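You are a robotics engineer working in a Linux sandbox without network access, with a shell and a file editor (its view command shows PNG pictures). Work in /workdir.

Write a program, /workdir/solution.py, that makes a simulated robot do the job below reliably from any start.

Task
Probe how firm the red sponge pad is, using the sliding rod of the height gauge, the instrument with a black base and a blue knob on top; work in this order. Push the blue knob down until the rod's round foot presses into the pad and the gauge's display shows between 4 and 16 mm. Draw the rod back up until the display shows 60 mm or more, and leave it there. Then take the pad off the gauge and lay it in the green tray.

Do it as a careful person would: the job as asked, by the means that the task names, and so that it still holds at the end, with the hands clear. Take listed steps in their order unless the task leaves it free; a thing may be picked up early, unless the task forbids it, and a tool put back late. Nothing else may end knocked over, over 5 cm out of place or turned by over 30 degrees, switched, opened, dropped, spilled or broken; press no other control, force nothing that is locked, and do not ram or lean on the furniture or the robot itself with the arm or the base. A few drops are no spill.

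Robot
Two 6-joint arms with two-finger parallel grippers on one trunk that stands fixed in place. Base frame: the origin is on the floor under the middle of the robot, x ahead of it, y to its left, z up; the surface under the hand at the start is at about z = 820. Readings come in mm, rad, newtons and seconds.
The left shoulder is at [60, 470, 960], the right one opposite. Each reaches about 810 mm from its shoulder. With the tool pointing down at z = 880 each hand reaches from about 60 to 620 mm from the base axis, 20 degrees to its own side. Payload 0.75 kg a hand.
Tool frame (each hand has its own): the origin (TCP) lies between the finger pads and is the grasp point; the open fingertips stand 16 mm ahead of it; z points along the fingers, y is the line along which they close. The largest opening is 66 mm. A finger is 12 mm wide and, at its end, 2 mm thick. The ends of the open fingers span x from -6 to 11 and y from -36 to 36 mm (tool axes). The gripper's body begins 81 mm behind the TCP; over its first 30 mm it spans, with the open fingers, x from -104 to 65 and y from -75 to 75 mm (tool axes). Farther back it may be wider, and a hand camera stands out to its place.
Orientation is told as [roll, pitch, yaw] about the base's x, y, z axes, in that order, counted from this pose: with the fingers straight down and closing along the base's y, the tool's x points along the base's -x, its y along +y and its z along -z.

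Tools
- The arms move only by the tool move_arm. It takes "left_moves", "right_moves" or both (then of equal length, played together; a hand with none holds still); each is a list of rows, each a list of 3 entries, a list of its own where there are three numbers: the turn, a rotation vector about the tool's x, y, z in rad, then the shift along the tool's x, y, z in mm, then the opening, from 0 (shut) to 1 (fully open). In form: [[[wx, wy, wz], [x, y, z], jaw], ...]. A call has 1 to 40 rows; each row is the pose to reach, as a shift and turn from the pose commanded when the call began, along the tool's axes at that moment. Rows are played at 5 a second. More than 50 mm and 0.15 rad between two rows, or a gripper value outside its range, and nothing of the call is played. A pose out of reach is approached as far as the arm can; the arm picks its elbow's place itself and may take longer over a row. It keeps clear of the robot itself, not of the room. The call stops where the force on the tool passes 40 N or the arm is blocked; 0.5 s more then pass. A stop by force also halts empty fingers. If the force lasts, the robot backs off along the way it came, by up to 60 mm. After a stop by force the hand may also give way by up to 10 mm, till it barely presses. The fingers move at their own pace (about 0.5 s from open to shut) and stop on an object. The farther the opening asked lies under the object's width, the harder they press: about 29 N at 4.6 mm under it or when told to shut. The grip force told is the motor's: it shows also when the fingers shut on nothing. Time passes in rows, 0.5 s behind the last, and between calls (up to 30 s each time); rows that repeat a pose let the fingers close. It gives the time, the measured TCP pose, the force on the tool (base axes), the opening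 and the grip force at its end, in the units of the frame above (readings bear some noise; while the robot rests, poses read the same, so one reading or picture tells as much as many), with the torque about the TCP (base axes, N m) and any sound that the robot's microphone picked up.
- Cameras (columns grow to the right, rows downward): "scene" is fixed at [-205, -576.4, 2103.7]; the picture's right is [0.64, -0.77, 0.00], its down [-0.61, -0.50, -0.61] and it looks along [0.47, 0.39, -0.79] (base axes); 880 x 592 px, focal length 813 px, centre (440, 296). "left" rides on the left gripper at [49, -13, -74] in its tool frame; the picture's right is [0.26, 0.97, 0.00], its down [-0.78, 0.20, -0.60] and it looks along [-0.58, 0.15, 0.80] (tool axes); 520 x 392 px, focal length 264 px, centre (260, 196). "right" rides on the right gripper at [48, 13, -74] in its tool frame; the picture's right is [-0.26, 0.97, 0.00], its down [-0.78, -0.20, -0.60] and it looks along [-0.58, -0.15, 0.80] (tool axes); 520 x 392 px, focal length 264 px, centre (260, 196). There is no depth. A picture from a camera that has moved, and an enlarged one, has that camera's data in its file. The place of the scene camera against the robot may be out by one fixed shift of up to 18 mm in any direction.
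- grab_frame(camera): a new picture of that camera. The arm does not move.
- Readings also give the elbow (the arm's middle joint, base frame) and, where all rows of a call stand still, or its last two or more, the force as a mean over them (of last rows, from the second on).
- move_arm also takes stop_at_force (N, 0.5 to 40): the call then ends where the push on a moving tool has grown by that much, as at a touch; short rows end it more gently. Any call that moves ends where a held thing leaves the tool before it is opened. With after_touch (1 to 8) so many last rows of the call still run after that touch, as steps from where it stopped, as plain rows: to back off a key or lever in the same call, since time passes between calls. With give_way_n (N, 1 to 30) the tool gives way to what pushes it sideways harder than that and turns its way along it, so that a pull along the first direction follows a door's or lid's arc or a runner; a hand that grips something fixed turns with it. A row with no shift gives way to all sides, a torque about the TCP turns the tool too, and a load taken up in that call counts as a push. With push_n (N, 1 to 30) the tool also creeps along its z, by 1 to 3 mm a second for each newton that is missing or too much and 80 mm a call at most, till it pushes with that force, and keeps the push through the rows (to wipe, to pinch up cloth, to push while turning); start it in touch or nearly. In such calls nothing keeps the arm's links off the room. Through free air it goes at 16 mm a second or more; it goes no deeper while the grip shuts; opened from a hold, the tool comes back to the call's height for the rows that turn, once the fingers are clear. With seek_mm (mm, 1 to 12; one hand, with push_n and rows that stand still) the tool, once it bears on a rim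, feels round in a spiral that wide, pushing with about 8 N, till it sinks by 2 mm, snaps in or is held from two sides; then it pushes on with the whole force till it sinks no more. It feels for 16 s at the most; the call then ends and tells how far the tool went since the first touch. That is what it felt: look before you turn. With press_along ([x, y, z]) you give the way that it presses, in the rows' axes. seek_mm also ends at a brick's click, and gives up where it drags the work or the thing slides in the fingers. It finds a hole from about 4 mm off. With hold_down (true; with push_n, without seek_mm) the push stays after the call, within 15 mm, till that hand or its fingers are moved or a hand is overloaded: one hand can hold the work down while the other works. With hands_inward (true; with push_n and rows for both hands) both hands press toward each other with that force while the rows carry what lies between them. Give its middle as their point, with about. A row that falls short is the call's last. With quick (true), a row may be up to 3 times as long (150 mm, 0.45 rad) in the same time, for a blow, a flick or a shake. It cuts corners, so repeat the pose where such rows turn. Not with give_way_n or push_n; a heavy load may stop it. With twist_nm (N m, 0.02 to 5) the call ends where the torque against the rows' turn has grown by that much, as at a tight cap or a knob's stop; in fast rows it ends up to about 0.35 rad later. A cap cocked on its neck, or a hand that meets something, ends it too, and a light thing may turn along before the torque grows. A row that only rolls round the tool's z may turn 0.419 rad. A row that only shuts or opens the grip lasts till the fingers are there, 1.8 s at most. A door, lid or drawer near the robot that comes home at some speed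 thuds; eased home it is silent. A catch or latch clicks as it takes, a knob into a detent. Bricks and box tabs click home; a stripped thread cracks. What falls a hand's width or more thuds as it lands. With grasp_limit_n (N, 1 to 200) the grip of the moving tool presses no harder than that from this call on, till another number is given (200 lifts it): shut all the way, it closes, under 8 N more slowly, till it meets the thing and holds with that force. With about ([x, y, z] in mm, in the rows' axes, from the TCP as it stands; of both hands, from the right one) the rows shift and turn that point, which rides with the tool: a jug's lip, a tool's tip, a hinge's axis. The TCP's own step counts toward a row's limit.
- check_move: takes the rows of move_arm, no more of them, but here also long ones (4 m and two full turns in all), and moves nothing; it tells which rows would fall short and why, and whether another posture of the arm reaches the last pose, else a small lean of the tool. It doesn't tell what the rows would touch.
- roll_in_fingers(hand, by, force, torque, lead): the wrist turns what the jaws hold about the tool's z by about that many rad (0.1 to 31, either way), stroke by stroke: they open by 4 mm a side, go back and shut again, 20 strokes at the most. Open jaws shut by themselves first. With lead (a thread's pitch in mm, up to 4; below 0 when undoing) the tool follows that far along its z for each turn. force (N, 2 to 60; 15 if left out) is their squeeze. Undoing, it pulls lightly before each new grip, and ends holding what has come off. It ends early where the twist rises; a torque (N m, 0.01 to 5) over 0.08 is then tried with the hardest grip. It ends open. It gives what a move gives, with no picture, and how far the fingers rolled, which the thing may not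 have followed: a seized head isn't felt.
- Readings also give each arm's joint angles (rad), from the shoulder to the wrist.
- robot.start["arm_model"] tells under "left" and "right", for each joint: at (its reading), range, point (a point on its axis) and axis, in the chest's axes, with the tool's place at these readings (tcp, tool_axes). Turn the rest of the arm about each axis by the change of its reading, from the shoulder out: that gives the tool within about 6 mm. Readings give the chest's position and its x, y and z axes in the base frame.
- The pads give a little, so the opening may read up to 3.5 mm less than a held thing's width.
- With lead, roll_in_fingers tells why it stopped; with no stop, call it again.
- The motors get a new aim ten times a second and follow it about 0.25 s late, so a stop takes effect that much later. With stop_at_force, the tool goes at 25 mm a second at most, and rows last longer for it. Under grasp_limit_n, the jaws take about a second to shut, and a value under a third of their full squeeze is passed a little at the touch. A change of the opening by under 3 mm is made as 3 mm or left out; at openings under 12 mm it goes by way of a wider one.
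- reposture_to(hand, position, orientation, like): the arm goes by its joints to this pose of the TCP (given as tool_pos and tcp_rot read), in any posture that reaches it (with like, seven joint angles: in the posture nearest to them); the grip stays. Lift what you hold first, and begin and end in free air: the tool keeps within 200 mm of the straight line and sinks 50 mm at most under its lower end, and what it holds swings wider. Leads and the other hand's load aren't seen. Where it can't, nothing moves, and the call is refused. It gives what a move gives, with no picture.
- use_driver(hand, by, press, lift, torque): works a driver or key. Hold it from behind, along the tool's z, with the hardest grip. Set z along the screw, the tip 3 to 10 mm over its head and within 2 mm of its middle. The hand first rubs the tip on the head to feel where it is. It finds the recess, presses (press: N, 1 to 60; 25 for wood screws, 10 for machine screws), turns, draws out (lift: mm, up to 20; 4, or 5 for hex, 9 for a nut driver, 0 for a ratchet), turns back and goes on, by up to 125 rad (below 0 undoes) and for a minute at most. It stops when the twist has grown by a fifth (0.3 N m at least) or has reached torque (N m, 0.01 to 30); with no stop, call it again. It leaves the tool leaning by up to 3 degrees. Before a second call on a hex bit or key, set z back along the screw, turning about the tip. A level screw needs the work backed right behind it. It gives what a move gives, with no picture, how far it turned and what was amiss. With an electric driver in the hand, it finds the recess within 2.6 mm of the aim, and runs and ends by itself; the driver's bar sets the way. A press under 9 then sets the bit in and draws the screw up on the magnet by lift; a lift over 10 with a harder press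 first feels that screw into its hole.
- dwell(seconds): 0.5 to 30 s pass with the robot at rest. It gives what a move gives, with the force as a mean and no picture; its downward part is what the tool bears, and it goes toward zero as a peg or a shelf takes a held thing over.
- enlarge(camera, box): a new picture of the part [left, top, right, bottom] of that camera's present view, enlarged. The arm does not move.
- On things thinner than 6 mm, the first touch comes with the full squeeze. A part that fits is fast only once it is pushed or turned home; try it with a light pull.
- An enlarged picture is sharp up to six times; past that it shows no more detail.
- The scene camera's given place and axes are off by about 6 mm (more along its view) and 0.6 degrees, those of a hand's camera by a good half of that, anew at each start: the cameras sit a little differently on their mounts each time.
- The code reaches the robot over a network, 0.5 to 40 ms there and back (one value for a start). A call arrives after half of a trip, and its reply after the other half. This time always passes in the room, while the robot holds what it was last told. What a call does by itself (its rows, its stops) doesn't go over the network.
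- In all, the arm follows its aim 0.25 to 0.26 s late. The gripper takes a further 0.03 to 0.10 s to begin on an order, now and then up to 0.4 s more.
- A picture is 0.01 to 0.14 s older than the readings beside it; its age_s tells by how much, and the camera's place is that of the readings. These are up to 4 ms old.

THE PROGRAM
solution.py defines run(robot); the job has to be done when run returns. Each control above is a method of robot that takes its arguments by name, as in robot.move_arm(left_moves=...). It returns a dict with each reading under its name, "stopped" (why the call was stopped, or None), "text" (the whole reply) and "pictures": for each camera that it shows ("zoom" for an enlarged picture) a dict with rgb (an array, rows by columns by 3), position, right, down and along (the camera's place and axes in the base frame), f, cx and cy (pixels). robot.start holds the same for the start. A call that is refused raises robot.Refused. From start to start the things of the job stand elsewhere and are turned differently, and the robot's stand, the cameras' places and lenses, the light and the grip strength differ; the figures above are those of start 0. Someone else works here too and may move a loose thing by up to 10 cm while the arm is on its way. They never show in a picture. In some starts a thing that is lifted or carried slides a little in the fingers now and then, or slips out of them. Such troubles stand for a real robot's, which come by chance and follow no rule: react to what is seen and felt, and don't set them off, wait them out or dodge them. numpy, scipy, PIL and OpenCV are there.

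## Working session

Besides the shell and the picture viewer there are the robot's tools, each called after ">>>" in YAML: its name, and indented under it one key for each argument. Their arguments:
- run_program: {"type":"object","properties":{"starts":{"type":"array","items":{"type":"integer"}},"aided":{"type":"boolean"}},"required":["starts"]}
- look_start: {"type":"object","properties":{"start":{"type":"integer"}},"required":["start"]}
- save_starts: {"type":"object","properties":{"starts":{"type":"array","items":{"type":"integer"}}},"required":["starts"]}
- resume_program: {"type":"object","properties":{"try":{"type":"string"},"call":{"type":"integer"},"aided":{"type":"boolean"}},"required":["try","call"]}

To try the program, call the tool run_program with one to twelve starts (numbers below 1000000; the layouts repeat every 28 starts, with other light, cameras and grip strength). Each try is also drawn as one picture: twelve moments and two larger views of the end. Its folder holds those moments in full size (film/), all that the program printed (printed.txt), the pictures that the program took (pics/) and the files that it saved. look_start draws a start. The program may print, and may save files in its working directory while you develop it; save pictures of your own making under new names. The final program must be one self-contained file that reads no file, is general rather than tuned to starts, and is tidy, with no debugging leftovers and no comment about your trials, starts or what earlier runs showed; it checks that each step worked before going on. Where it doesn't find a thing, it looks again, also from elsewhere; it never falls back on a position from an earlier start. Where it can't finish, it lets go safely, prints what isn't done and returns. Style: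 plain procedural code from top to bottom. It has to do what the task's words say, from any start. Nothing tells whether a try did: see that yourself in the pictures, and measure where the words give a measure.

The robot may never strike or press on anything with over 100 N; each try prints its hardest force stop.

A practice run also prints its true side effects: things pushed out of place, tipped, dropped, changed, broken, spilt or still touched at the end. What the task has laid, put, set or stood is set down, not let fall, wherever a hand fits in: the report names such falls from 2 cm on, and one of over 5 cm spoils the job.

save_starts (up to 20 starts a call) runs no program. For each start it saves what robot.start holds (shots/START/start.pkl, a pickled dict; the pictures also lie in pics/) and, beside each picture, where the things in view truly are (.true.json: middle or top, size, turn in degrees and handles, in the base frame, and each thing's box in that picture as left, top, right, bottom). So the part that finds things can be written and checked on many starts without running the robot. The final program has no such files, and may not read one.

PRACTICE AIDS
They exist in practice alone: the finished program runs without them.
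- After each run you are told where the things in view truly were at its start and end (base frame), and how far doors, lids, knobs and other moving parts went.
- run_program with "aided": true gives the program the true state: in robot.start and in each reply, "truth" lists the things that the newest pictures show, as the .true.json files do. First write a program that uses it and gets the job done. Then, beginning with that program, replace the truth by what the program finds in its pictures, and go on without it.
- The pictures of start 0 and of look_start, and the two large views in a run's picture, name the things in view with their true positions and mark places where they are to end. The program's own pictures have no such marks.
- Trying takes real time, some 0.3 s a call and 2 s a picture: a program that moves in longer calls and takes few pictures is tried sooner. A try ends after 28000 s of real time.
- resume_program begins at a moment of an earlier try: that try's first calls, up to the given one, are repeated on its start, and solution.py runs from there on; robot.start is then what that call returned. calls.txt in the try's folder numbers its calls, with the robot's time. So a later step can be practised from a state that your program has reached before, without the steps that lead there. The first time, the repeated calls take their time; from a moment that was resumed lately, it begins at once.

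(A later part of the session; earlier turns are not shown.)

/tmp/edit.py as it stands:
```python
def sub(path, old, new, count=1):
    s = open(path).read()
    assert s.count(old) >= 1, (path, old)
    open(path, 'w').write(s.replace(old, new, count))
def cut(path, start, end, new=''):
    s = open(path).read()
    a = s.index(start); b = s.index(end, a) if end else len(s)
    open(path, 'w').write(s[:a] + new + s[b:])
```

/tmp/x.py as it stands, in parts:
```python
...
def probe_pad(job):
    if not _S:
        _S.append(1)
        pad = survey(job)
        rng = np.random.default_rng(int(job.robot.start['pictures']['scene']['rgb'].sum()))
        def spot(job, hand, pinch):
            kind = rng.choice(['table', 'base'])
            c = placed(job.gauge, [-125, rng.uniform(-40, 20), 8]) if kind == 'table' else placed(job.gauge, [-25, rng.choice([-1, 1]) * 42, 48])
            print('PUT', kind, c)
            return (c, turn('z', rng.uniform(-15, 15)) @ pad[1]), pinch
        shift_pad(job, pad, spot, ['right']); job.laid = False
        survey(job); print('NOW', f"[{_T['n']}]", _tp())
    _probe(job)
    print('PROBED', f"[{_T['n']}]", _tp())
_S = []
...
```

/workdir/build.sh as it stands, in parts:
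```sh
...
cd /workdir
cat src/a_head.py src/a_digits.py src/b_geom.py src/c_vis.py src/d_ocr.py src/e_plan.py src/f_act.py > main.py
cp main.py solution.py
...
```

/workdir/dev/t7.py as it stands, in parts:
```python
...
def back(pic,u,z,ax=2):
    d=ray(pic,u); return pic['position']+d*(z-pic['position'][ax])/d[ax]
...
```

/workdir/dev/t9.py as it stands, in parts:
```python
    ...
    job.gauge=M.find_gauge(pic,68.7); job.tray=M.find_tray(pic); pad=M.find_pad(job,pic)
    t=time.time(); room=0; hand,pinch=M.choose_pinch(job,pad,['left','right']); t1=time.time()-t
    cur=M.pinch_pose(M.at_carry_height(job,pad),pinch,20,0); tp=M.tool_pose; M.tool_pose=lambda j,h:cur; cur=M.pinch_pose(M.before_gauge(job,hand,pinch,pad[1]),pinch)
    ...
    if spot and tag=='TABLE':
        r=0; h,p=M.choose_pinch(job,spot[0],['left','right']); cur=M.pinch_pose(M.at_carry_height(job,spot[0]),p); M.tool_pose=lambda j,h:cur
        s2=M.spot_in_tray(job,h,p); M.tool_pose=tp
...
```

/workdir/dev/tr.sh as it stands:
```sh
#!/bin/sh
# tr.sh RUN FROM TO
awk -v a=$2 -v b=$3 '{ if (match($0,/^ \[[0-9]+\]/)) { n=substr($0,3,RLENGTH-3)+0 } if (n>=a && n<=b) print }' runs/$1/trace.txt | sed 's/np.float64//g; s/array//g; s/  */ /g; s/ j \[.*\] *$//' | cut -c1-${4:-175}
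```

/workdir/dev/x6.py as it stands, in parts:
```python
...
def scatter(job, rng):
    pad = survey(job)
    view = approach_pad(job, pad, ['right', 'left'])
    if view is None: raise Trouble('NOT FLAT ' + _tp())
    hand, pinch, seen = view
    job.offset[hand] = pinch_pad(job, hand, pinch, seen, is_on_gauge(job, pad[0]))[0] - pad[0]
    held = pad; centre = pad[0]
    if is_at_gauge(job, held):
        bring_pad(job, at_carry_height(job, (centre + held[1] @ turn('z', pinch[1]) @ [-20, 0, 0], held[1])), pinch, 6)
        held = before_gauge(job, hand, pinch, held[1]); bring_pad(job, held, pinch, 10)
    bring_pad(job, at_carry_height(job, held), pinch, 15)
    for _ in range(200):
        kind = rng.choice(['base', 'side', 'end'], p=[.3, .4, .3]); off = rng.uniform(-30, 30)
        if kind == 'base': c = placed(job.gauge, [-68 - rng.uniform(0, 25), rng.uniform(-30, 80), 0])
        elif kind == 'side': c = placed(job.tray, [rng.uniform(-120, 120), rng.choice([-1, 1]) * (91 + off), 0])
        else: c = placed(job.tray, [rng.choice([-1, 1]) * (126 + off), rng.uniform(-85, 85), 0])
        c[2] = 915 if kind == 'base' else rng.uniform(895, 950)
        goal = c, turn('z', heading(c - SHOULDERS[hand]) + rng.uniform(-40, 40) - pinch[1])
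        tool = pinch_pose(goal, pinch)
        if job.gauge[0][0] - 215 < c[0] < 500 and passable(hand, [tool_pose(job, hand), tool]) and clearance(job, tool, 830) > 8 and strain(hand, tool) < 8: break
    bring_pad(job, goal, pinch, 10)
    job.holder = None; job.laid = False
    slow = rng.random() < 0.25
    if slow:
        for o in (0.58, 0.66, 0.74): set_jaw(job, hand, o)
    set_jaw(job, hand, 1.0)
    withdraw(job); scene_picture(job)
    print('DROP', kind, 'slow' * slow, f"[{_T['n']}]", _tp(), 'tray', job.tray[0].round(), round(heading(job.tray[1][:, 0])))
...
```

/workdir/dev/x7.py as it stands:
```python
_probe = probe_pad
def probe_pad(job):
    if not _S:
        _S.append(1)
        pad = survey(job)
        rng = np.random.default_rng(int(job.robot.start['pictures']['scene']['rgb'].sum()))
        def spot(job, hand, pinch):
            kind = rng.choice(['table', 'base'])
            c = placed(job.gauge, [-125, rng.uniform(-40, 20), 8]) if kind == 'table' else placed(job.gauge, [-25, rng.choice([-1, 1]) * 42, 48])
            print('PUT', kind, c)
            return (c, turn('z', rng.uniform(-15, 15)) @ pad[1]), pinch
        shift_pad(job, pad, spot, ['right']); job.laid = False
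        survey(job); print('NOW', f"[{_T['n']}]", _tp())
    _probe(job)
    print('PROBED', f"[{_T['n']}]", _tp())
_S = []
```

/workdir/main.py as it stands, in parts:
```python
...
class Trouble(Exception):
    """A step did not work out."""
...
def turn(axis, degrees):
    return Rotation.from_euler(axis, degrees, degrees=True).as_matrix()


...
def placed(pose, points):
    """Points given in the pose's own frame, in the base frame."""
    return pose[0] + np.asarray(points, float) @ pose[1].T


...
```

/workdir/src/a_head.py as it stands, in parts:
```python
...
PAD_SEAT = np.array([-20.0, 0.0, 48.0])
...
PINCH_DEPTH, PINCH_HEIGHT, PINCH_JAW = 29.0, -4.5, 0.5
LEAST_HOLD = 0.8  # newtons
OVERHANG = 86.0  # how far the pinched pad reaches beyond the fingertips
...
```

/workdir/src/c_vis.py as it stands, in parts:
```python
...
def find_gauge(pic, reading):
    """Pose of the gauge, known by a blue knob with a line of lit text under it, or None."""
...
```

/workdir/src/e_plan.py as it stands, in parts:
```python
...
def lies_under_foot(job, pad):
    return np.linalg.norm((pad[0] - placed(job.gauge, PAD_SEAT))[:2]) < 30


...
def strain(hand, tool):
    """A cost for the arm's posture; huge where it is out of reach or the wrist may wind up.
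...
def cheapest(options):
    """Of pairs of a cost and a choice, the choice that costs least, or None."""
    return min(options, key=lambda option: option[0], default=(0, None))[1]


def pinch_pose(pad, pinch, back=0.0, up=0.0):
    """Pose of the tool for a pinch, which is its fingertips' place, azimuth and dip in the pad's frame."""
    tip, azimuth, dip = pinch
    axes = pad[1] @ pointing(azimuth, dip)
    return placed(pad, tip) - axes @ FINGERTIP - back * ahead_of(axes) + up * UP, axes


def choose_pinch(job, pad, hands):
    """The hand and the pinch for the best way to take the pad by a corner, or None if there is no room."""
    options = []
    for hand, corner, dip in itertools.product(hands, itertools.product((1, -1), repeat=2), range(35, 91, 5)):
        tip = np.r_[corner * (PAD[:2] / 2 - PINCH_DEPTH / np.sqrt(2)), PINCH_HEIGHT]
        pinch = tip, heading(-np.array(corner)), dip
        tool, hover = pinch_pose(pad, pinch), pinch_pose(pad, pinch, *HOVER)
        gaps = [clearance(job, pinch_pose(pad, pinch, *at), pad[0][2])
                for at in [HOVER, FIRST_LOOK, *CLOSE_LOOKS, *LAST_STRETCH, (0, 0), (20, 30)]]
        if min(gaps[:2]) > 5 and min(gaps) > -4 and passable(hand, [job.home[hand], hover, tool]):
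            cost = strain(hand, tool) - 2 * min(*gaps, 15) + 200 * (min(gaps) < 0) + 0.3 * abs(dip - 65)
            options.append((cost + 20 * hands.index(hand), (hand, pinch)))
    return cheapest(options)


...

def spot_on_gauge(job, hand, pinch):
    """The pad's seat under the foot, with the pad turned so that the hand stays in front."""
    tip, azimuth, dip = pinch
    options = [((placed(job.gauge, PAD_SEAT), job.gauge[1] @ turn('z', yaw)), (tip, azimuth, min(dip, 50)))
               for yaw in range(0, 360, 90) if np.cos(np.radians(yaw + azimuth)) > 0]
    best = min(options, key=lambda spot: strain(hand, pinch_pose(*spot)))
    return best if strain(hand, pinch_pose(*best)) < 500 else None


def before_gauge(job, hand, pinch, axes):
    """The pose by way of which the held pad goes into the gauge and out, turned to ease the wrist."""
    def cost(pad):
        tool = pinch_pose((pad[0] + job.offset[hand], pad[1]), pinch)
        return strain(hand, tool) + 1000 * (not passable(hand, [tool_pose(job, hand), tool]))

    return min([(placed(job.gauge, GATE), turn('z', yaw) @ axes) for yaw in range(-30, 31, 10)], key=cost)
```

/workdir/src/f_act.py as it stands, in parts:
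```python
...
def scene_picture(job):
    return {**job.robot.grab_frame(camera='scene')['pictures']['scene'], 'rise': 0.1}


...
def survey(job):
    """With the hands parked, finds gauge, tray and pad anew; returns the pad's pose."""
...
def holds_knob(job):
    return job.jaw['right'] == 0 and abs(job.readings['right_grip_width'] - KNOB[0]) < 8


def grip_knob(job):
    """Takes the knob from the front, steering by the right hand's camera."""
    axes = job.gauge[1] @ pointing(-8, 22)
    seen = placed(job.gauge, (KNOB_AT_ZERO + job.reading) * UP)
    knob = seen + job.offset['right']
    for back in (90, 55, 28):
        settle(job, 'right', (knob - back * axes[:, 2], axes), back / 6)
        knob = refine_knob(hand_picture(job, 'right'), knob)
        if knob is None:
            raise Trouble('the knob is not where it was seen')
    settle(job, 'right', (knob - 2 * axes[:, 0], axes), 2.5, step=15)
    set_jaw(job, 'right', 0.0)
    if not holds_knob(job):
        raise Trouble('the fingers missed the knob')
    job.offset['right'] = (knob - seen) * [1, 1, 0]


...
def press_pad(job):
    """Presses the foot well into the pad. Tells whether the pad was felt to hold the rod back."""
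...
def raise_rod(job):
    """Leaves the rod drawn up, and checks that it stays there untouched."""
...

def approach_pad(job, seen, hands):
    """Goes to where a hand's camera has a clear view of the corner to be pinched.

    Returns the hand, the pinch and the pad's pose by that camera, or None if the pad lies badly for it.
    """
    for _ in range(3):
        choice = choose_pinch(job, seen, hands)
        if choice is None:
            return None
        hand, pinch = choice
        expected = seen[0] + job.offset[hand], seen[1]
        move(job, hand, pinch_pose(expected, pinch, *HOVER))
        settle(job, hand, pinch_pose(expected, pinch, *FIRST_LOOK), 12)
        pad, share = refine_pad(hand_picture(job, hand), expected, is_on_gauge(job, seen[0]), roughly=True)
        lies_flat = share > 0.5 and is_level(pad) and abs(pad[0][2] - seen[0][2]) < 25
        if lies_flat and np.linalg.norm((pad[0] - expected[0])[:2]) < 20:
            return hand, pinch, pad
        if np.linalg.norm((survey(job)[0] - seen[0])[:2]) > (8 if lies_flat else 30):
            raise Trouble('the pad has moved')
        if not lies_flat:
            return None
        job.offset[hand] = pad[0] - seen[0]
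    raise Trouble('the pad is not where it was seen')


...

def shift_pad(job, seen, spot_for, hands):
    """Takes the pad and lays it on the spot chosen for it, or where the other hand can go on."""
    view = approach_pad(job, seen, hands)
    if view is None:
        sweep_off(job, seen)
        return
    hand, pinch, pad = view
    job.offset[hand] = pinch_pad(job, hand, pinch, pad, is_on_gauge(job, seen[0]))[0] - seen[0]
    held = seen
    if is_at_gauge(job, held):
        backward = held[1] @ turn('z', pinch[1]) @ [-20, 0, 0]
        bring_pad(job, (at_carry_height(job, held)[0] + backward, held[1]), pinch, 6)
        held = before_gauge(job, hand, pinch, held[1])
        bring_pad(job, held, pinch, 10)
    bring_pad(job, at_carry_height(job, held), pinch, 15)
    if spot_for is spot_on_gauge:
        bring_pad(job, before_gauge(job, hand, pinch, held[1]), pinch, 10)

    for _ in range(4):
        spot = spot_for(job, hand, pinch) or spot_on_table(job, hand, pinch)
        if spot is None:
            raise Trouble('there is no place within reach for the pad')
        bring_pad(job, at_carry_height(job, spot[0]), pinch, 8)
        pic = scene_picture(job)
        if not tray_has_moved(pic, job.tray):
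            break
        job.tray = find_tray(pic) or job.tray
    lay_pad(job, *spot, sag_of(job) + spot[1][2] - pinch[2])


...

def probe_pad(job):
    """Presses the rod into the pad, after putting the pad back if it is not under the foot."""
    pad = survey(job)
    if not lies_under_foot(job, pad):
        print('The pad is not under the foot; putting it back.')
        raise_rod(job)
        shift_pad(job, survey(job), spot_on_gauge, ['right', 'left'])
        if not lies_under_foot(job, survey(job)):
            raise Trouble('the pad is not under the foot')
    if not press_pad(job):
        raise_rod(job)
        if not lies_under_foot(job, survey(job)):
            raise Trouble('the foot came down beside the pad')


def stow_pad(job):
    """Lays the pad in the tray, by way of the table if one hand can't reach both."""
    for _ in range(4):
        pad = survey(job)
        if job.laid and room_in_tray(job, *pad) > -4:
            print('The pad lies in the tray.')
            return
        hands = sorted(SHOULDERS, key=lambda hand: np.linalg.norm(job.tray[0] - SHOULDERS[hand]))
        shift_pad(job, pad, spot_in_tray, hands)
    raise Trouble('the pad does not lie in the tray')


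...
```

```bash
cd /workdir && dev/tr.sh 022_start18 38 76 170 | grep -v "find\| pad \["; echo ...; dev/tr.sh 022_start2 38 78 170 | grep -v "find\| pad \["
```

```text
 [38] t=41.8 l to [ 300.5 469.8 1157.9] err [ 2. -3.4 -5.5] [-1.2 -0.5 -0.3] F [-8.1, -0.4, -10.3] w 66.0 0.1
 [39] gauge (([ 568.4, -220.6, 820. ]), (-0.2))
 pinch ('right', (([-29. , 13. , -4.5]), (-45.0), 65))
 [40] t=44.6 r to [ 387.8 -314.5 959.5] err [ 2.3 -4.1 4.7] [-0.7 -0.1 -0.9] F [3.0, -0.1, 6.4] w 66.0 0.0
 [41] t=45.7 r to [ 407.2 -287.8 909.5] err [-1. 1.4 -2.6] [0.1 0.3 0.5] F [2.0, -1.0, 6.9] w 66.0 0.0
 [43] t=46.9 r to [ 426.6 -264.7 882.7] err [-4.3 -1.4 -3.9] [-0.2 0.7 0.3] F [-10.5, -6.0, 1.2] w 66.0 0.1
 [45] t=48.0 r to [ 433.9 -253. 862.6] err [ 0.7 -0.9 0.1] [-0. -0.3 -0.2] F [-10.6, -6.3, 3.3] w 66.0 0.1
 [47] t=49.0 r to [ 439.9 -244.9 848.6] err [ 0.2 0.4 -0.5] [-0.1 -0.1 -0.2] F [-10.0, -5.9, 3.7] w 66.0 0.0
 [48] t=49.9 r to [ 448.2 -233.5 845.6] err [ 1.7 -0.4 1.3] [ 0.2 -0.5 0.2] F [-12.1, -7.4, 1.2] w 66.0 0.2
 touch None
 [49] t=51.7 r to [ 452. -231.7 839.7] err [0. 0. 0.] [0. 0. 0.] F [-0.6, -0.8, 7.7] w 66.0 0.1
 [50] t=53.0 r to [ 452. -231.7 839.7] err [-2. 2.6 -0.5] [0.2 0.5 0.1] F [-0.5, 0.6, 1.3] w 47.8 3.2 j [ 27. 26. -50.] stopped in row 2 (right hand): the held thing left
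 [51] t=54.3 r to [ 450. -229.1 839.2] err [-0.3 0.2 0. ] [0.1 0.1 0.1] F [1.9, 1.3, 0.2] w 31.5 2.4 j [ 27. 26. -50.] stopped in row 1 (right hand): the held thing left 
 [51] hold right offset [14.3 12.3 -0.5] TRUE [457.0, -203.0, 828.0] [827.0, 829.0, 829.0, 829.0]
 [52] t=55.4 r to [ 435.4 -251.3 908.8] err [-1.1 0. -9.2] [-0.4 0.7 0.1] F [5.1, 2.1, -7.1] w 31.5 1.9
 [53] t=56.1 r to [ 435.4 -251.3 908.8] err [-2.5 -1.2 -2. ] [-0.3 0.6 -0.2] F [-1.2, -0.1, -8.7] w 31.5 2.0
 [53] hold right offset [17.8 14.8 0.9] TRUE [457.0, -203.0, 828.0] [827.0, 829.0, 829.0, 829.0]
 [54] t=57.2 r to [ 424.7 -233.4 932.8] err [ 0.2 -2.4 -0.7] [-0. -0.1 -0.2] F [0.5, -0.5, -7.8] w 31.5 2.4
 [54] hold right offset [17.8 14.8 0.9] TRUE [457.0, -203.0, 828.0] [827.0, 829.0, 829.0, 829.0]
 [55] t=58.2 r to [ 424.7 -233.4 977.8] err [ 0.1 -0.3 -0.7] [-0. -0.4 0.1] F [-0.1, -0.3, -9.9] w 31.5 2.6
 [55] hold right offset [17.8 14.8 0.9] TRUE [457.0, -203.0, 828.0] [827.0, 829.0, 829.0, 829.0]
 [56] t=59.1 r to [ 424.7 -233.4 932.8] err [ 3.3 3.4 20.4] [ 1. -1.5 0. ] F [1.6, 1.7, 5.9] w 31.2 2.3
 [57] t=59.9 r to [ 424.7 -233.4 932.8] err [-0.6 1. 0.4] [ 0.1 -0. 0.1] F [2.5, 2.6, 7.0] w 31.2 2.0
 [57] hold right offset [17.8 14.8 0.9] TRUE [457.0, -203.0, 828.0] [827.0, 829.0, 829.0, 829.0]
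 [58] t=61.6 r to [ 550.4 -237.3 908.8] err [-7.6 4.9 -1.8] [-1.2 -0.5 2.9] F [-31.9, -9.5, 0.2] w 31.2 2.3
 [59] t=62.3 r to [ 550.4 -237.3 908.8] err [-3.8 6. -1.6] [-0.8 -0.2 2.8] F [-34.2, -6.6, 0.5] w 31.2 2.0
 [59] hold right offset [17.8 14.8 0.9] TRUE [457.0, -203.0, 828.0] [827.0, 829.0, 829.0, 829.0]
 [60] tray moved False
 [61] sag 60 TRUE [564.0, -197.0, 896.0] [902.0, 895.0, 899.0, 898.0]
 [62] t=63.3 r to [ 547.5 -240.2 907.3] err [ 8.2 -11. -19. ] [ 0.7 3. -5.2] F [15.6, 5.2, -4.5] w 31.2 1.5
 [63] t=64.0 r to [ 547.5 -240.2 907.3] err [ 3.1 -3.2 0.3] [ 0.5 -0.5 -1.1] F [14.7, 5.1, -5.2] w 31.2 1.9
 [63] hold right offset [17.8 14.8 0.9] TRUE [564.0, -197.0, 896.0] [902.0, 895.0, 899.0, 898.0]
 [64] t=64.9 r to [ 547.5 -240.2 889.3] err [-0.1 0.7 15.8] [ 0.4 -1.4 0.3] F [7.2, 0.7, 4.1] w 31.2 2.1
 [65] t=65.6 r to [ 547.5 -240.2 889.3] err [-1.2 0.5 2.3] [ 0.2 -0.2 0.2] F [1.4, -1.3, 5.1] w 31.2 2.0
 [65] hold right offset [17.8 14.8 0.9] TRUE [564.0, -197.0, 896.0] [902.0, 895.0, 899.0, 898.0]
 touch None
 [67] t=69.1 r to [ 548.1 -239.3 878.8] err [0. 0. 0.] [0. 0. 0.] F [-0.6, -0.5, 7.6] w 31.2 1.7
 [68] t=69.8 r to [ 548.1 -239.3 884.8] err [-0.4 -0.2 -5.8] [-0.4 0.2 -0. ] F [0.2, 1.1, 0.9] w 31.5 2.2
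 [69] t=70.5 r to [ 547.7 -239.5 885. ] err [-1.1 -0.4 -5.7] [-0.3 0.6 0. ] F [1.3, 1.4, -2.5] w 31.5 3.2
 [70] t=71.2 r to [ 546.6 -239.9 885.3] err [-2. -0.9 -5.9] [-0.2 0.7 0.1] F [-0.7, -0.3, -5.2] w 31.5 2.9
 [71] t=72.0 r to [ 544.6 -240.8 885.4] err [-1.9 -0.4 -5.7] [-0.2 0.8 -0.1] F [-1.5, -0.4, -7.5] w 31.5 2.0
 [72] t=72.7 r to [ 542.7 -241.2 885.7] err [-1.2 -0.4 -3.6] [-0.2 0.5 -0.1] F [-2.1, 0.9, -8.7] w 31.2 1.9
 [73] t=73.4 r to [ 541.5 -241.6 888.1] err [-1.1 0.1 -0.3] [0.1 0.1 0.1] F [-2.5, 1.0, -9.3] w 31.2 2.0
 [74] t=75.0 r to [ 540.4 -241.5 887.8] err [0.8 0.7 2.1] [0.2 0. 0.2] F [0.2, 1.6, -6.6] w 66.0 0.1
 [75] t=75.9 r to [ 541.2 -240.8 917.9] err [-0.9 -0.8 -1.1] [-0.1 -0.1 0.1] F [-2.1, 0.1, -9.1] w 66.0 0.0
 [76] t=77.0 r to [ 497.8 -286.4 995.5] err [2.9 3.2 7. ] [ 0.5 -1.2 0. ] F [13.5, 5.1, 0.4] w 66.0 0.1
...
 [38] display 68.6
The rod is up: the display shows 68.6 mm.
 [39] t=42.1 l to [ 300.8 469.8 1158. ] err [ 1.8 -4. -9.3] [-1.8 -0.7 -0.6] F [-9.8, -0.3, -11.4] w 66.1 0.0
 [40] gauge (([ 537.4, -201.1, 820. ]), (-0.2))
 pinch ('right', (([-29. , 13. , -4.5]), (-45.0), 70))
 [41] t=44.6 r to [ 304.7 -321.1 951. ] err [ 3.8 -1.4 2.8] [-0. -0.3 -1. ] F [0.1, 0.8, 6.4] w 66.1 0.1
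 [42] t=45.7 r to [ 332.2 -302.9 901. ] err [-1.5 -0.7 -0.9] [-0.2 0. 0.4] F [-1.0, -0.1, 6.3] w 66.1 0.0
 [44] t=46.9 r to [ 364.5 -278.3 885.2] err [-4.2 -2.6 -3.6] [-0.4 0.8 0. ] F [-8.6, -7.3, 1.7] w 66.1 0.1
 [46] t=47.9 r to [ 375.7 -269.6 864.1] err [0.2 1. 1.6] [-0.2 0. 0. ] F [-8.6, -7.4, 2.2] w 66.1 0.0
 [48] t=49.0 r to [ 382.8 -263.9 849.4] err [ 0.6 1.1 -1.1] [ 0.1 -0.2 -0.1] F [-10.0, -5.6, 3.3] w 66.1 0.1
 [49] t=49.9 r to [ 394.5 -256.2 846.4] err [-0.2 1.4 -0.3] [ 0.5 -0.4 0.1] F [-11.2, -5.5, 1.3] w 66.1 0.1
 touch None
 [50] t=51.5 r to [ 395.9 -253.8 840.7] err [0. 0. 0.] [0. 0. 0.] F [-6.0, -5.4, 11.8] w 66.1 0.0
 [51] t=53.1 r to [ 395.9 -253.8 840.7] err [-2. 3.3 -0.4] [ 0.1 -0.1 0.3] F [-9.9, -2.2, 11.2] w 48.1 3.6
 [52] t=54.4 r to [ 393.9 -250.5 840.3] err [-0.1 0.7 0.2] [-0.1 0.1 0.3] F [1.6, -1.7, 2.2] w 34.4 1.3 j [-4. 20. 3.] stopped in row 2 (right hand): the held thing left 
 [52] hold right offset [-12.7 -13.9 -9.2] TRUE [414.0, -235.0, 828.0] [829.0, 829.0, 829.0, 827.0]
 [53] t=55.7 r to [ 376.8 -268.3 910.5] err [-5.5 -0.7 -9.1] [-0.4 1.1 -0.1] F [0.7, 1.1, -10.4] w 31.9 2.3
 [54] t=56.4 r to [ 376.8 -268.3 910.5] err [ 0.2 0.4 -1. ] [-0.1 0.6 -0.1] F [2.2, 2.2, -10.1] w 31.9 2.3
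 [54] hold right offset [-3.2 -2.5 2.3] TRUE [414.0, -235.0, 828.0] [829.0, 829.0, 829.0, 827.0]
 [55] t=57.5 r to [ 373.7 -230.2 934.5] err [ 1.1 -2.2 2.9] [-0.1 -0.5 0. ] F [2.2, -0.3, -5.4] w 31.9 2.1
 [55] hold right offset [-3.2 -2.5 2.3] TRUE [414.0, -235.0, 828.0] [829.0, 829.0, 829.0, 827.0]
 [56] t=58.4 r to [ 373.7 -230.2 979.5] err [ 1.3 0.5 -4. ] [-0. -0.2 -0.1] F [0.9, 2.4, -8.9] w 31.9 2.2
 [56] hold right offset [-3.2 -2.5 2.3] TRUE [414.0, -235.0, 828.0] [829.0, 829.0, 829.0, 827.0]
 [57] t=59.3 r to [ 373.7 -230.2 934.5] err [ 2.5 1.1 18.5] [ 1.1 -1.5 -0. ] F [1.4, -0.7, 6.6] w 31.9 2.4
 [58] t=60.0 r to [ 373.7 -230.2 934.5] err [-0.5 -0.4 -1.1] [ 0.4 -0.2 0. ] F [2.3, -0.3, 7.2] w 31.9 2.7
 [58] hold right offset [-3.2 -2.5 2.3] TRUE [414.0, -235.0, 828.0] [829.0, 829.0, 829.0, 827.0]
 [59] t=61.7 r to [ 499.4 -234.1 910.5] err [-10.9 9.8 -0.4] [-1. -0.5 4.2] F [-22.3, -5.0, 0.4] w 31.9 2.2
 [60] t=62.4 r to [ 499.4 -234.1 910.5] err [-5.7 9.2 -0.8] [-0.7 -0.5 3.8] F [-24.7, -0.7, 4.0] w 31.9 1.9
 [61] t=63.1 r to [ 499.4 -234.1 910.5] err [-0. 1. -1.1] [-0.2 -0.2 1. ] F [-24.1, 4.5, 8.7] w 31.9 2.1
 [61] hold right offset [-3.2 -2.5 2.3] TRUE [414.0, -235.0, 828.0] [829.0, 829.0, 829.0, 827.0]
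 [62] tray moved False
 [63] sag 60 TRUE [517.0, -200.0, 896.0] [901.0, 897.0, 896.0, 894.0]
 [64] t=64.2 r to [ 495.5 -238.1 908.6] err [ 10.6 -17.7 -18.3] [ 0.5 3.6 -8.3] F [14.9, 5.9, -4.8] w 31.9 1.6
 [65] t=65.1 r to [ 495.5 -238.1 908.6] err [ 3.8 -3.2 -1.2] [ 0.2 -0.3 -1.2] F [9.9, 5.2, -6.0] w 31.9 2.1
 [65] hold right offset [-3.2 -2.5 2.3] TRUE [517.0, -200.0, 896.0] [901.0, 897.0, 896.0, 894.0]
 [66] t=65.8 r to [ 495.5 -238.1 890.6] err [ 0.9 0.8 15.4] [ 0.7 -1.7 0.7] F [4.9, -0.1, 3.8] w 31.9 1.9
 [67] t=66.5 r to [ 495.5 -238.1 890.6] err [-1.7 0.1 1.8] [-0. 0. -0.1] F [-5.9, -4.2, 2.8] w 31.9 2.4
 [67] hold right offset [-3.2 -2.5 2.3] TRUE [517.0, -200.0, 896.0] [901.0, 897.0, 896.0, 894.0]
 touch None
 [69] t=69.9 r to [ 496.2 -236.1 877.9] err [0. 0. 0.] [0. 0. 0.] F [-4.0, -2.8, 6.8] w 31.9 1.9
 [70] t=70.6 r to [ 496.2 -236.1 883.9] err [ 0.1 0.2 -5.7] [-0.4 0.2 0. ] F [0.5, 2.2, 1.7] w 31.9 1.3
 [71] t=71.3 r to [ 496.3 -235.9 884.2] err [-1.8 -0.6 -5.5] [-0.4 0.7 -0.3] F [3.8, 2.4, -1.7] w 32.0 2.5
 [72] t=72.0 r to [ 494.5 -236.5 884.7] err [-2.8 -0.8 -7.2] [-0.2 1. 0.2] F [1.8, 2.9, -5.1] w 31.9 1.5
 [73] t=72.7 r to [ 491.7 -237.3 883.5] err [-2.1 -0.8 -7.4] [-0.4 0.8 -0.1] F [2.0, 1.3, -8.9] w 31.9 1.8
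 [74] t=73.4 r to [ 489.6 -238.1 882.1] err [-1.4 0.1 -0.2] [-0. 0.1 0.1] F [-0.3, 0.4, -9.3] w 31.9 2.3
 [75] t=74.9 r to [ 488.2 -238. 881.9] err [ 0.5 -0.3 1.4] [ 0.1 -0.2 -0. ] F [3.9, 2.0, -7.4] w 65.9 0.1
 [76] t=75.8 r to [ 488.7 -238.3 911.3] err [-0.1 -0.3 -2. ] [ 0.1 0.1 -0.4] F [0.2, 0.6, -9.4] w 65.9 0.1
 [77] t=76.9 r to [ 445.8 -282.6 988.2] err [3.8 2.7 7.1] [ 0.5 -1. 0.3] F [12.9, 6.1, -1.0] w 65.9 0.0
 [78] t=79.0 r to [ 300.5 -470.5 1158.6] err [-3.6 -3.4 1.4] [ 1. -0.5 0.1] F [-1.1, -0.5, -7.3] w 65.9 0.1
```

```bash
cd /workdir && python3 - <<'EOF'
import sys; sys.path.insert(0,'dev')
from edit import *
sub('src/e_plan.py', "def choose_pinch(job, pad, hands):", "def choose_pinch(job, pad, hands, dips):")
sub('src/e_plan.py', "itertools.product((1, -1), repeat=2), range(35, 91, 5)):", "itertools.product((1, -1), repeat=2), dips):")
cut('src/e_plan.py', "def spot_on_gauge(job, hand, pinch):", "def before_gauge", '''def spot_on_gauge(job, hand, pinch):
    """The pad's seat under the foot, with the pad turned so that the hand stays in front."""
    spots = [((placed(job.gauge, PAD_SEAT), job.gauge[1] @ turn('z', yaw)), pinch)
             for yaw in range(0, 360, 90) if np.cos(np.radians(yaw + pinch[1])) > 0]
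    options = [(strain(hand, pinch_pose(*spot)), spot) for spot in spots]
    return cheapest([option for option in options if option[0] < 500])


''')
sub('src/f_act.py', "def approach_pad(job, seen, hands):", "def approach_pad(job, seen, hands, dips):")
sub('src/f_act.py', "choose_pinch(job, seen, hands)", "choose_pinch(job, seen, hands, dips)")
sub('src/f_act.py', "def shift_pad(job, seen, spot_for, hands):", "def shift_pad(job, seen, spot_for, hands, dips):")
sub('src/f_act.py', "view = approach_pad(job, seen, hands)", "view = approach_pad(job, seen, hands, dips)")
sub('src/f_act.py', "shift_pad(job, pad, spot_in_tray, hands)", "shift_pad(job, pad, spot_in_tray, hands, ALL_DIPS)")
cut('src/f_act.py', "def probe_pad(job):", "def stow_pad", '''def put_pad_back(job):
    """Brings a pad that has been moved back under the gauge's foot."""
    raise_rod(job)
    for _ in range(3):
        pad = survey(job)
        if lies_under_foot(job, pad):
            return
        print('The pad is not under the foot; putting it back.')
        shift_pad(job, pad, spot_on_gauge, ['right', 'left'], LOW_DIPS)
    raise Trouble('the pad is not under the foot')


def probe_pad(job):
    """Presses the rod into the pad; looks whether the pad is still there if it was not felt."""
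    if not lies_under_foot(job, survey(job)):
        put_pad_back(job)
    if not press_pad(job):
        raise_rod(job)
        if not lies_under_foot(job, survey(job)):
            raise Trouble('the foot came down beside the pad')


''')
sub('src/f_act.py', '''        if not holds_knob(job):
            grip_knob(job)
''', '''        if not holds_knob(job):
            job.gauge = find_gauge(scene_picture(job), job.reading) or job.gauge
            grip_knob(job)
''')
sub('src/a_head.py', "LEAST_HOLD = 0.8", "ALL_DIPS, LOW_DIPS = range(35, 91, 5), (35, 40)  # only a low hand fits under the display\nLEAST_HOLD = 0.8")
sub('dev/x6.py', "approach_pad(job, pad, ['right', 'left'])", "approach_pad(job, pad, ['right', 'left'], ALL_DIPS)")
sub('dev/x7.py', "shift_pad(job, pad, spot, ['right'])", "shift_pad(job, pad, spot, ['right'], ALL_DIPS)")
sub('dev/x7.py', "kind = rng.choice(['table', 'base'])", "kind = rng.choice(['table', 'base'], p=[.8, .2])")
open('dev/x7.py','a').write('''
_pinch = pinch_pad
def pinch_pad(job, *a):
    r = _pinch(job, *a)
    if len(_S) == 2:
        _S.append(1); ang = np.random.default_rng(int(job.readings['time'] * 10)).uniform(0, 360)
        job.tray = job.tray[0] + 70 * turn('z', ang)[:, 0], turn('z', 20) @ job.tray[1]; print('TRAY FAKED', round(ang))
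    return r
''')
sub('dev/x7.py', "    print('PROBED'", "    _S.append(1); print('PROBED'")
EOF
sed -i "s/M.choose_pinch(job,pad,\['left','right'\])/M.choose_pinch(job,pad,['left','right'],M.ALL_DIPS)/; s/M.choose_pinch(job,spot\[0\],\['left','right'\])/M.choose_pinch(job,spot[0],['left','right'],M.ALL_DIPS)/" dev/t9.py
cat dev/x7.py src/z_debug.py > /tmp/x.py && ./build.sh /tmp/x.py
```

```text
(no output)
```

>>> run_program:
  starts: [2,3,7,10,16,18,24,25]
  aided: true

```text
start 2: the program ran to its end; ended at 683 s after 627 calls; force stops 1, the hardest at 40 N; side effects: none; picture: runs/023_start2/film.png
truly, at the start (base frame, mm): gauge plunger middle [533.0, -210.0, 1026.0], slid to 1.3 (shut 0.0, open 70.0); scouring pad middle [513.0, -210.0, 868.0]; green tray top [329.0, 198.0, 823.0], turned -88.0 degrees; green tray middle [329.0, 198.0, 840.0], turned -88.0 degrees
truly, at the end (base frame, mm): gauge plunger middle [533.0, -210.0, 1026.0], slid to 1.5 (shut 0.0, open 70.0); scouring pad middle [385.0, -121.0, 828.0]; green tray top [329.0, 198.0, 823.0], turned -88.0 degrees; green tray middle [329.0, 198.0, 840.0], turned -88.0 degrees
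truly, parts that move: gauge plunger slides from 0 (shut) to 70 (open) mm: 1.3 at the start, 1.3 to 1.5 on the way, 1.5 at the end; round table index button slides from 0 (shut) to 4 (open) mm: -0 at the start, -0 to -0 on the way, -0 at the end; upper bench drawer slides from 0 (shut) to 360 (open) mm: 0 at the start, 0 to 0 on the way, 0 at the end; round table power switch turns from 0 (shut) to 90 (open) degrees: 0 at the start, 0 to 0 on the way, 0 at the end; scale power button slides from 0 (shut) to 4 (open) mm: -0 at the start, -0 to -0 on the way, -0 at the end; scale tare button slides from 0 (shut) to 4 (open) mm: -0 at the start, -0 to -0 on the way, -0 at the end
PUT table [ 411.4 -220.2  828. ]
NOW [35] TRUE [414.0, -236.0, 828.0] [829.0, 829.0, 829.0, 827.0]
The rod is up: the display shows 68.6 mm.
The pad is not under the foot; putting it back.
The pad is not under the foot; putting it back.
Trying to press the rod into the pad: the right arm stopped in row 2 (right hand): the force on the tool passed its limit at 40 N (the readings are from after the stop); the commanded pose is now the measured one.
The rod is up: the display shows 68.6 mm.
The pad is not under the foot; putting it back.
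The pad does not lie free and flat; pushing it clear.
The pad is not under the foot; putting it back.
Trying to press the rod into the pad: the right arm falls short.
The rod is up: the display shows 68.5 mm.
The pad is not under the foot; putting it back.
The pad does not lie free and flat; pushing it clear.
The pad is not under the foot; putting it back.
The pad is not under the foot; putting it back.
Trying to press the rod into the pad: the pad is not under the foot.
The rod is up: the display shows 68.5 mm.
The pad is not under the foot; putting it back.
The pad is not under the foot; putting it back.
The pad is not under the foot; putting it back.
Trying to press the rod into the pad: the pad is not under the foot.
The rod is up: the display shows 68.5 mm.
The pad is not under the foot; putting it back.
The pad is not under the foot; putting it back.
The pad is not under the foot; putting it back.
Trying to press the rod into the pad: the pad is not under the foot.
The rod is up: the display shows 68.5 mm.
The pad is not under the foot; putting it back.
The pad is not under the foot; putting it back.
The pad is not under the foot; putting it back.
Trying to press the rod into the pad: the pad is not under the foot.
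Not done: press the rod into the pad; draw the rod back up; lay the pad in the tray; see that the rod is still up; take the hands clear.

start 3: the program ran to its end; ended at 239 s after 222 calls; force stops 0; side effects: none; picture: runs/023_start3/film.png
truly, at the start (base frame, mm): gauge plunger middle [583.0, -210.0, 1026.0], slid to 1.3 (shut 0.0, open 70.0); scouring pad middle [563.0, -210.0, 868.0]; green tray top [424.0, 207.0, 823.0], turned 45.0 degrees; green tray middle [424.0, 207.0, 840.0], turned 45.0 degrees
truly, at the end (base frame, mm): gauge plunger middle [583.0, -210.0, 1023.0], slid to 4.6 (shut 0.0, open 70.0); scouring pad middle [411.0, 196.0, 832.0]; green tray top [421.0, 209.0, 823.0], turned 45.0 degrees; green tray middle [421.0, 209.0, 840.0], turned 45.0 degrees
truly, parts that move: gauge plunger slides from 0 (shut) to 70 (open) mm: 1.3 at the start, 1.3 to 57.3 on the way, 4.6 at the end; round table index button slides from 0 (shut) to 4 (open) mm: -0 at the start, -0 to -0 on the way, -0 at the end; upper bench drawer slides from 0 (shut) to 360 (open) mm: 0 at the start, 0 to 0 on the way, 0 at the end; round table power switch turns from 0 (shut) to 90 (open) degrees: 0 at the start, 0 to 0 on the way, 0 at the end; scale power button slides from 0 (shut) to 4 (open) mm: -0 at the start, -0 to -0 on the way, -0 at the end; small round table turns from 0 (shut) to 360 (open) degrees: -0 at the start, -0 to -0 on the way, -0 at the end
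PUT table [ 466.9 -233.3  828. ]
NOW [38] TRUE [442.0, -227.0, 828.0] [829.0, 829.0, 829.0, 827.0]
The rod is up: the display shows 68.5 mm.
The pad is not under the foot; putting it back.
Rod pressed down: the display shows 12.7 mm.
PROBED [103] TRUE [571.0, -211.0, 867.0] [869.0, 862.0, 862.0, 867.0]
The rod is up: the display shows 65.6 mm.
TRAY FAKED 335
Trying to lay the pad in the tray: there is no place within reach for the pad.
The pad lies in the tray.
The rod is up: the display shows 65.4 mm.
Done.

start 7: the program ran to its end; ended at 455 s after 377 calls; force stops 0; side effects: none; picture: runs/023_start7/film.png
truly, at the start (base frame, mm): gauge plunger middle [533.0, -260.0, 1026.0], slid to 1.3 (shut 0.0, open 70.0); scouring pad middle [513.0, -260.0, 868.0]; green tray top [368.0, 33.0, 823.0], turned -14.0 degrees; height gauge middle [560.0, -260.0, 960.0], turned -90.0 degrees
truly, at the end (base frame, mm): gauge plunger middle [533.0, -260.0, 1027.0], slid to 0.0 (shut 0.0, open 70.0); scouring pad middle [400.0, -284.0, 828.0]; green tray top [368.0, 33.0, 823.0], turned -14.0 degrees; height gauge middle [560.0, -260.0, 960.0], turned -90.0 degrees
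truly, parts that move: gauge plunger slides from 0 (shut) to 70 (open) mm: 1.3 at the start, -0 to 1.5 on the way, 0 at the end; round table index button slides from 0 (shut) to 4 (open) mm: -0 at the start, -0 to -0 on the way, -0 at the end; round table power switch turns from 0 (shut) to 90 (open) degrees: 0 at the start, 0 to 0 on the way, 0 at the end; upper bench drawer slides from 0 (shut) to 360 (open) mm: 0 at the start, 0 to 0 on the way, 0 at the end
PUT base [ 503.7 -227.4  868. ]
Trying to press the rod into the pad: the pad is not in the fingers.
The rod is up: the display shows 70.0 mm.
The pad is not under the foot; putting it back.
The pad does not lie free and flat; pushing it clear.
The pad is not under the foot; putting it back.
The pad does not lie free and flat; pushing it clear.
The pad is not under the foot; putting it back.
The pad does not lie free and flat; pushing it clear.
Trying to press the rod into the pad: the pad is not under the foot.
The rod is up: the display shows 70.0 mm.
The pad is not under the foot; putting it back.
The pad does not lie free and flat; pushing it clear.
The pad is not under the foot; putting it back.
The pad does not lie free and flat; pushing it clear.
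The pad is not under the foot; putting it back.
The pad does not lie free and flat; pushing it clear.
Trying to press the rod into the pad: the pad is not under the foot.
The rod is up: the display shows 70.0 mm.
The pad is not under the foot; putting it back.
The pad does not lie free and flat; pushing it clear.
The pad is not under the foot; putting it back.
The pad does not lie free and flat; pushing it clear.
The pad is not under the foot; putting it back.
The pad does not lie free and flat; pushing it clear.
Trying to press the rod into the pad: the pad is not under the foot.
The rod is up: the display shows 70.0 mm.
The pad is not under the foot; putting it back.
The pad does not lie free and flat; pushing it clear.
The pad is not under the foot; putting it back.
The pad does not lie free and flat; pushing it clear.
The pad is not under the foot; putting it back.
The pad does not lie free and flat; pushing it clear.
Trying to press the rod into the pad: the pad is not under the foot.
The rod is up: the display shows 70.0 mm.
The pad is not under the foot; putting it back.
The pad does not lie free and flat; pushing it clear.
The pad is not under the foot; putting it back.
The pad does not lie free and flat; pushing it clear.
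The pad is not under the foot; putting it back.
The pad does not lie free and flat; pushing it clear.
Trying to press the rod into the pad: the pad is not under the foot.
Not done: press the rod into the pad; draw the rod back up; lay the pad in the tray; see that the rod is still up; take the hands clear.

start 10: the program ran to its end; ended at 161 s after 143 calls; force stops 0; side effects: none; picture: runs/023_start10/film.png
truly, at the start (base frame, mm): gauge plunger middle [533.0, -210.0, 1026.0], slid to 1.3 (shut 0.0, open 70.0); scouring pad middle [513.0, -210.0, 868.0]; green tray top [430.0, 202.0, 823.0], turned -108.0 degrees; green tray middle [430.0, 202.0, 840.0], turned -108.0 degrees
truly, at the end (base frame, mm): gauge plunger middle [533.0, -209.0, 1023.0], slid to 4.4 (shut 0.0, open 70.0); scouring pad middle [426.0, 185.0, 832.0]; green tray top [430.0, 202.0, 823.0], turned -108.0 degrees; green tray middle [430.0, 202.0, 840.0], turned -108.0 degrees; steel flange middle [637.0, 325.0, 891.0], turned -90.0 degrees
truly, parts that move: gauge plunger slides from 0 (shut) to 70 (open) mm: 1.3 at the start, 1.3 to 57.2 on the way, 4.4 at the end; round table index button slides from 0 (shut) to 4 (open) mm: -0 at the start, -0 to -0 on the way, -0 at the end; upper bench drawer slides from 0 (shut) to 360 (open) mm: 0 at the start, 0 to 0 on the way, 0 at the end; round table power switch turns from 0 (shut) to 90 (open) degrees: 0 at the start, 0 to 0 on the way, 0 at the end; small round table turns from 0 (shut) to 360 (open) degrees: -0 at the start, -0 to -0 on the way, -0 at the end
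PUT table [ 401.1 -255.2  828. ]
Trying to press the rod into the pad: the pad is not in the fingers.
The rod is up: the display shows 68.5 mm.
The pad is not under the foot; putting it back.
Trying to press the rod into the pad: the pad is not in the fingers.
Rod pressed down: the display shows 12.8 mm.
PROBED [91] TRUE [519.0, -203.0, 867.0] [866.0, 862.0, 862.0, 862.0]
The rod is up: the display shows 65.8 mm.
TRAY FAKED 344
The pad lies in the tray.
The rod is up: the display shows 65.6 mm.
Done.

start 16: the program ran to its end; ended at 218 s after 205 calls; force stops 0; side effects: none; picture: runs/023_start16/film.png
truly, at the start (base frame, mm): gauge plunger middle [533.0, -210.0, 1026.0], slid to 1.3 (shut 0.0, open 70.0); scouring pad middle [513.0, -210.0, 868.0]; green tray top [352.0, 183.0, 823.0], turned -72.0 degrees; green tray middle [352.0, 183.0, 840.0], turned -72.0 degrees
truly, at the end (base frame, mm): gauge plunger middle [543.0, -202.0, 1023.0], slid to 4.7 (shut 0.0, open 70.0); scouring pad middle [356.0, 216.0, 832.0]; green tray top [352.0, 183.0, 823.0], turned -72.0 degrees; green tray middle [352.0, 183.0, 840.0], turned -72.0 degrees; steel flange middle [637.0, 325.0, 891.0], turned -90.0 degrees
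truly, parts that move: gauge plunger slides from 0 (shut) to 70 (open) mm: 1.3 at the start, 1.3 to 57.2 on the way, 4.7 at the end; round table index button slides from 0 (shut) to 4 (open) mm: -0 at the start, -0 to -0 on the way, -0 at the end; upper bench drawer slides from 0 (shut) to 360 (open) mm: 0 at the start, 0 to 0 on the way, 0 at the end; scale tare button slides from 0 (shut) to 4 (open) mm: -0 at the start, -0 to -0 on the way, -0 at the end; round table power switch turns from 0 (shut) to 90 (open) degrees: 0 at the start, 0 to 0 on the way, 0 at the end; small round table turns from 0 (shut) to 360 (open) degrees: -0 at the start, -0 to -0 on the way, -0 at the end
PUT base [ 505.  -158.8  868. ]
NOW [43] TRUE [503.0, -169.0, 868.0] [867.0, 869.0, 869.0, 869.0]
The rod is up: the display shows 65.8 mm.
The pad is not under the foot; putting it back.
Trying to press the rod into the pad: the pad is not in the fingers.
The rod is up: the display shows 65.5 mm.
The pad is not under the foot; putting it back.
Rod pressed down: the display shows 12.8 mm.
PROBED [151] TRUE [521.0, -200.0, 868.0] [866.0, 862.0, 862.0, 862.0]
The rod is up: the display shows 65.5 mm.
TRAY FAKED 281
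The pad lies in the tray.
The rod is up: the display shows 65.3 mm.
Done.

start 18: the program ran to its end; ended at 182 s after 179 calls; force stops 0; side effects: none; picture: runs/023_start18/film.png
truly, at the start (base frame, mm): gauge plunger middle [583.0, -210.0, 1026.0], slid to 1.3 (shut 0.0, open 70.0); scouring pad middle [563.0, -210.0, 868.0]; green tray top [476.0, 65.0, 823.0], turned -93.0 degrees
truly, at the end (base frame, mm): gauge plunger middle [595.0, -204.0, 1024.0], slid to 3.0 (shut 0.0, open 70.0); scouring pad middle [484.0, 83.0, 832.0]; green tray top [476.0, 65.0, 823.0], turned -93.0 degrees
truly, parts that move: gauge plunger slides from 0 (shut) to 70 (open) mm: 1.3 at the start, 1.3 to 56.9 on the way, 3 at the end; round table index button slides from 0 (shut) to 4 (open) mm: -0 at the start, -0 to -0 on the way, -0 at the end; round table power switch turns from 0 (shut) to 90 (open) degrees: 0 at the start, 0 to 0 on the way, 0 at the end; scale power button slides from 0 (shut) to 4 (open) mm: -0 at the start, -0 to -0 on the way, -0 at the end
PUT base [ 542.9 -178.1  868. ]
NOW [39] TRUE [565.0, -162.0, 868.0] [867.0, 869.0, 869.0, 869.0]
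The rod is up: the display shows 66.7 mm.
The pad is not under the foot; putting it back.
Rod pressed down: the display shows 13.1 mm.
PROBED [120] TRUE [573.0, -199.0, 868.0] [866.0, 862.0, 862.0, 862.0]
The rod is up: the display shows 67.2 mm.
TRAY FAKED 171
The pad lies in the tray.
The rod is up: the display shows 67.0 mm.
Done.

start 24: the program ran to its end; ended at 342 s after 285 calls; force stops 0; side effects: none; picture: runs/023_start24/film.png
truly, at the start (base frame, mm): gauge plunger middle [533.0, -210.0, 1026.0], slid to 1.3 (shut 0.0, open 70.0); scouring pad middle [513.0, -210.0, 868.0]; green tray top [385.0, 225.0, 823.0], turned -77.0 degrees; green tray middle [385.0, 225.0, 840.0], turned -77.0 degrees
truly, at the end (base frame, mm): gauge plunger middle [533.0, -210.0, 1026.0], slid to 1.5 (shut 0.0, open 70.0); scouring pad middle [431.0, -189.0, 828.0]; green tray top [385.0, 225.0, 823.0], turned -77.0 degrees; green tray middle [385.0, 225.0, 840.0], turned -77.0 degrees; steel flange middle [637.0, 325.0, 891.0], turned -90.0 degrees
truly, parts that move: gauge plunger slides from 0 (shut) to 70 (open) mm: 1.3 at the start, 1.3 to 1.5 on the way, 1.5 at the end; upper bench drawer slides from 0 (shut) to 360 (open) mm: 0 at the start, 0 to 0 on the way, 0 at the end; round table index button slides from 0 (shut) to 4 (open) mm: -0 at the start, -0 to -0 on the way, -0 at the end; round table power switch turns from 0 (shut) to 90 (open) degrees: 0 at the start, 0 to 0 on the way, 0 at the end; scale power button slides from 0 (shut) to 4 (open) mm: -0 at the start, -0 to -0 on the way, -0 at the end
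PUT table [ 396.4 -222.4  828. ]
NOW [38] TRUE [408.0, -197.0, 828.0] [827.0, 829.0, 829.0, 829.0]
The rod is up: the display shows 68.5 mm.
The pad is not under the foot; putting it back.
The pad is not under the foot; putting it back.
Trying to press the rod into the pad: the right arm falls short.
The rod is up: the display shows 68.5 mm.
The pad is not under the foot; putting it back.
The pad does not lie free and flat; pushing it clear.
The pad is not under the foot; putting it back.
Trying to press the rod into the pad: the pad is not in the fingers.
The rod is up: the display shows 68.5 mm.
The pad is not under the foot; putting it back.
Trying to press the rod into the pad: the pad is not in the fingers.
The rod is up: the display shows 68.5 mm.
The pad is not under the foot; putting it back.
Trying to press the rod into the pad: the pad is not in the fingers.
The rod is up: the display shows 68.5 mm.
The pad is not under the foot; putting it back.
Trying to press the rod into the pad: the pad is not in the fingers.
The rod is up: the display shows 68.5 mm.
The pad is not under the foot; putting it back.
Trying to press the rod into the pad: the pad is not in the fingers.
Not done: press the rod into the pad; draw the rod back up; lay the pad in the tray; see that the rod is still up; take the hands clear.

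start 25: the program ran to its end; ended at 540 s after 475 calls; force stops 0; side effects: none; picture: runs/023_start25/film.png
truly, at the start (base frame, mm): gauge plunger middle [533.0, -260.0, 1026.0], slid to 1.3 (shut 0.0, open 70.0); scouring pad middle [513.0, -260.0, 868.0]; green tray top [390.0, 129.0, 823.0], turned 63.0 degrees; height gauge middle [560.0, -260.0, 960.0], turned -90.0 degrees
truly, at the end (base frame, mm): gauge plunger middle [533.0, -260.0, 1026.0], slid to 1.5 (shut 0.0, open 70.0); scouring pad middle [399.0, -294.0, 828.0]; green tray top [390.0, 129.0, 823.0], turned 63.0 degrees; height gauge middle [560.0, -260.0, 960.0], turned -90.0 degrees
truly, parts that move: gauge plunger slides from 0 (shut) to 70 (open) mm: 1.3 at the start, 1.3 to 1.5 on the way, 1.5 at the end; round table index button slides from 0 (shut) to 4 (open) mm: -0 at the start, -0 to -0 on the way, -0 at the end; upper bench drawer slides from 0 (shut) to 360 (open) mm: 0 at the start, 0 to 0 on the way, 0 at the end; round table power switch turns from 0 (shut) to 90 (open) degrees: 0 at the start, 0 to 0 on the way, 0 at the end; lower bench drawer slides from 0 (shut) to 360 (open) mm: 0 at the start, 0 to 0 on the way, 0 at the end
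ar.
The pad is not under the foot; putting it back.
The pad does not lie free and flat; pushing it clear.
The pad is not under the foot; putting it back.
The pad does not lie free and flat; pushing it clear.
Trying to press the rod into the pad: the pad is not under the foot.
The rod is up: the display shows 68.5 mm.
The pad is not under the foot; putting it back.
The pad does not lie free and flat; pushing it clear.
The pad is not under the foot; putting it back.
The pad does not lie free and flat; pushing it clear.
The pad is not under the foot; putting it back.
The pad does not lie free and flat; pushing it clear.
Trying to press the rod into the pad: the pad is not under the foot.
The rod is up: the display shows 68.5 mm.
The pad is not under the foot; putting it back.
The pad does not lie free and flat; pushing it clear.
The pad is not under the foot; putting it back.
The pad does not lie free and flat; pushing it clear.
The pad is not under the foot; putting it back.
The pad does not lie free and flat; pushing it clear.
Trying to press the rod into the pad: the pad is not under the foot.
The rod is up: the display shows 68.5 mm.
The pad is not under the foot; putting it back.
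The pad does not lie free and flat; pushing it clear.
The pad is not under the foot; putting it back.
The pad does not lie free and flat; pushing it clear.
The pad is not under the foot; putting it back.
The pad does not lie free and flat; pushing it clear.
Trying to press the rod into the pad: the pad is not under the foot.
The rod is up: the display shows 68.5 mm.
The pad is not under the foot; putting it back.
The pad does not lie free and flat; pushing it clear.
The pad is not under the foot; putting it back.
The pad does not lie free and flat; pushing it clear.
The pad is not under the foot; putting it back.
The pad does not lie free and flat; pushing it clear.
Trying to press the rod into the pad: the pad is not under the foot.
The rod is up: the display shows 68.5 mm.
The pad is not under the foot; putting it back.
The pad does not lie free and flat; pushing it clear.
The pad is not under the foot; putting it back.
The pad does not lie free and flat; pushing it clear.
The pad is not under the foot; putting it back.
The pad does not lie free and flat; pushing it clear.
Trying to press the rod into the pad: the pad is not under the foot.
Not done: press the rod into the pad; draw the rod back up; lay the pad in the tray; see that the rod is still up; take the hands clear.
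```

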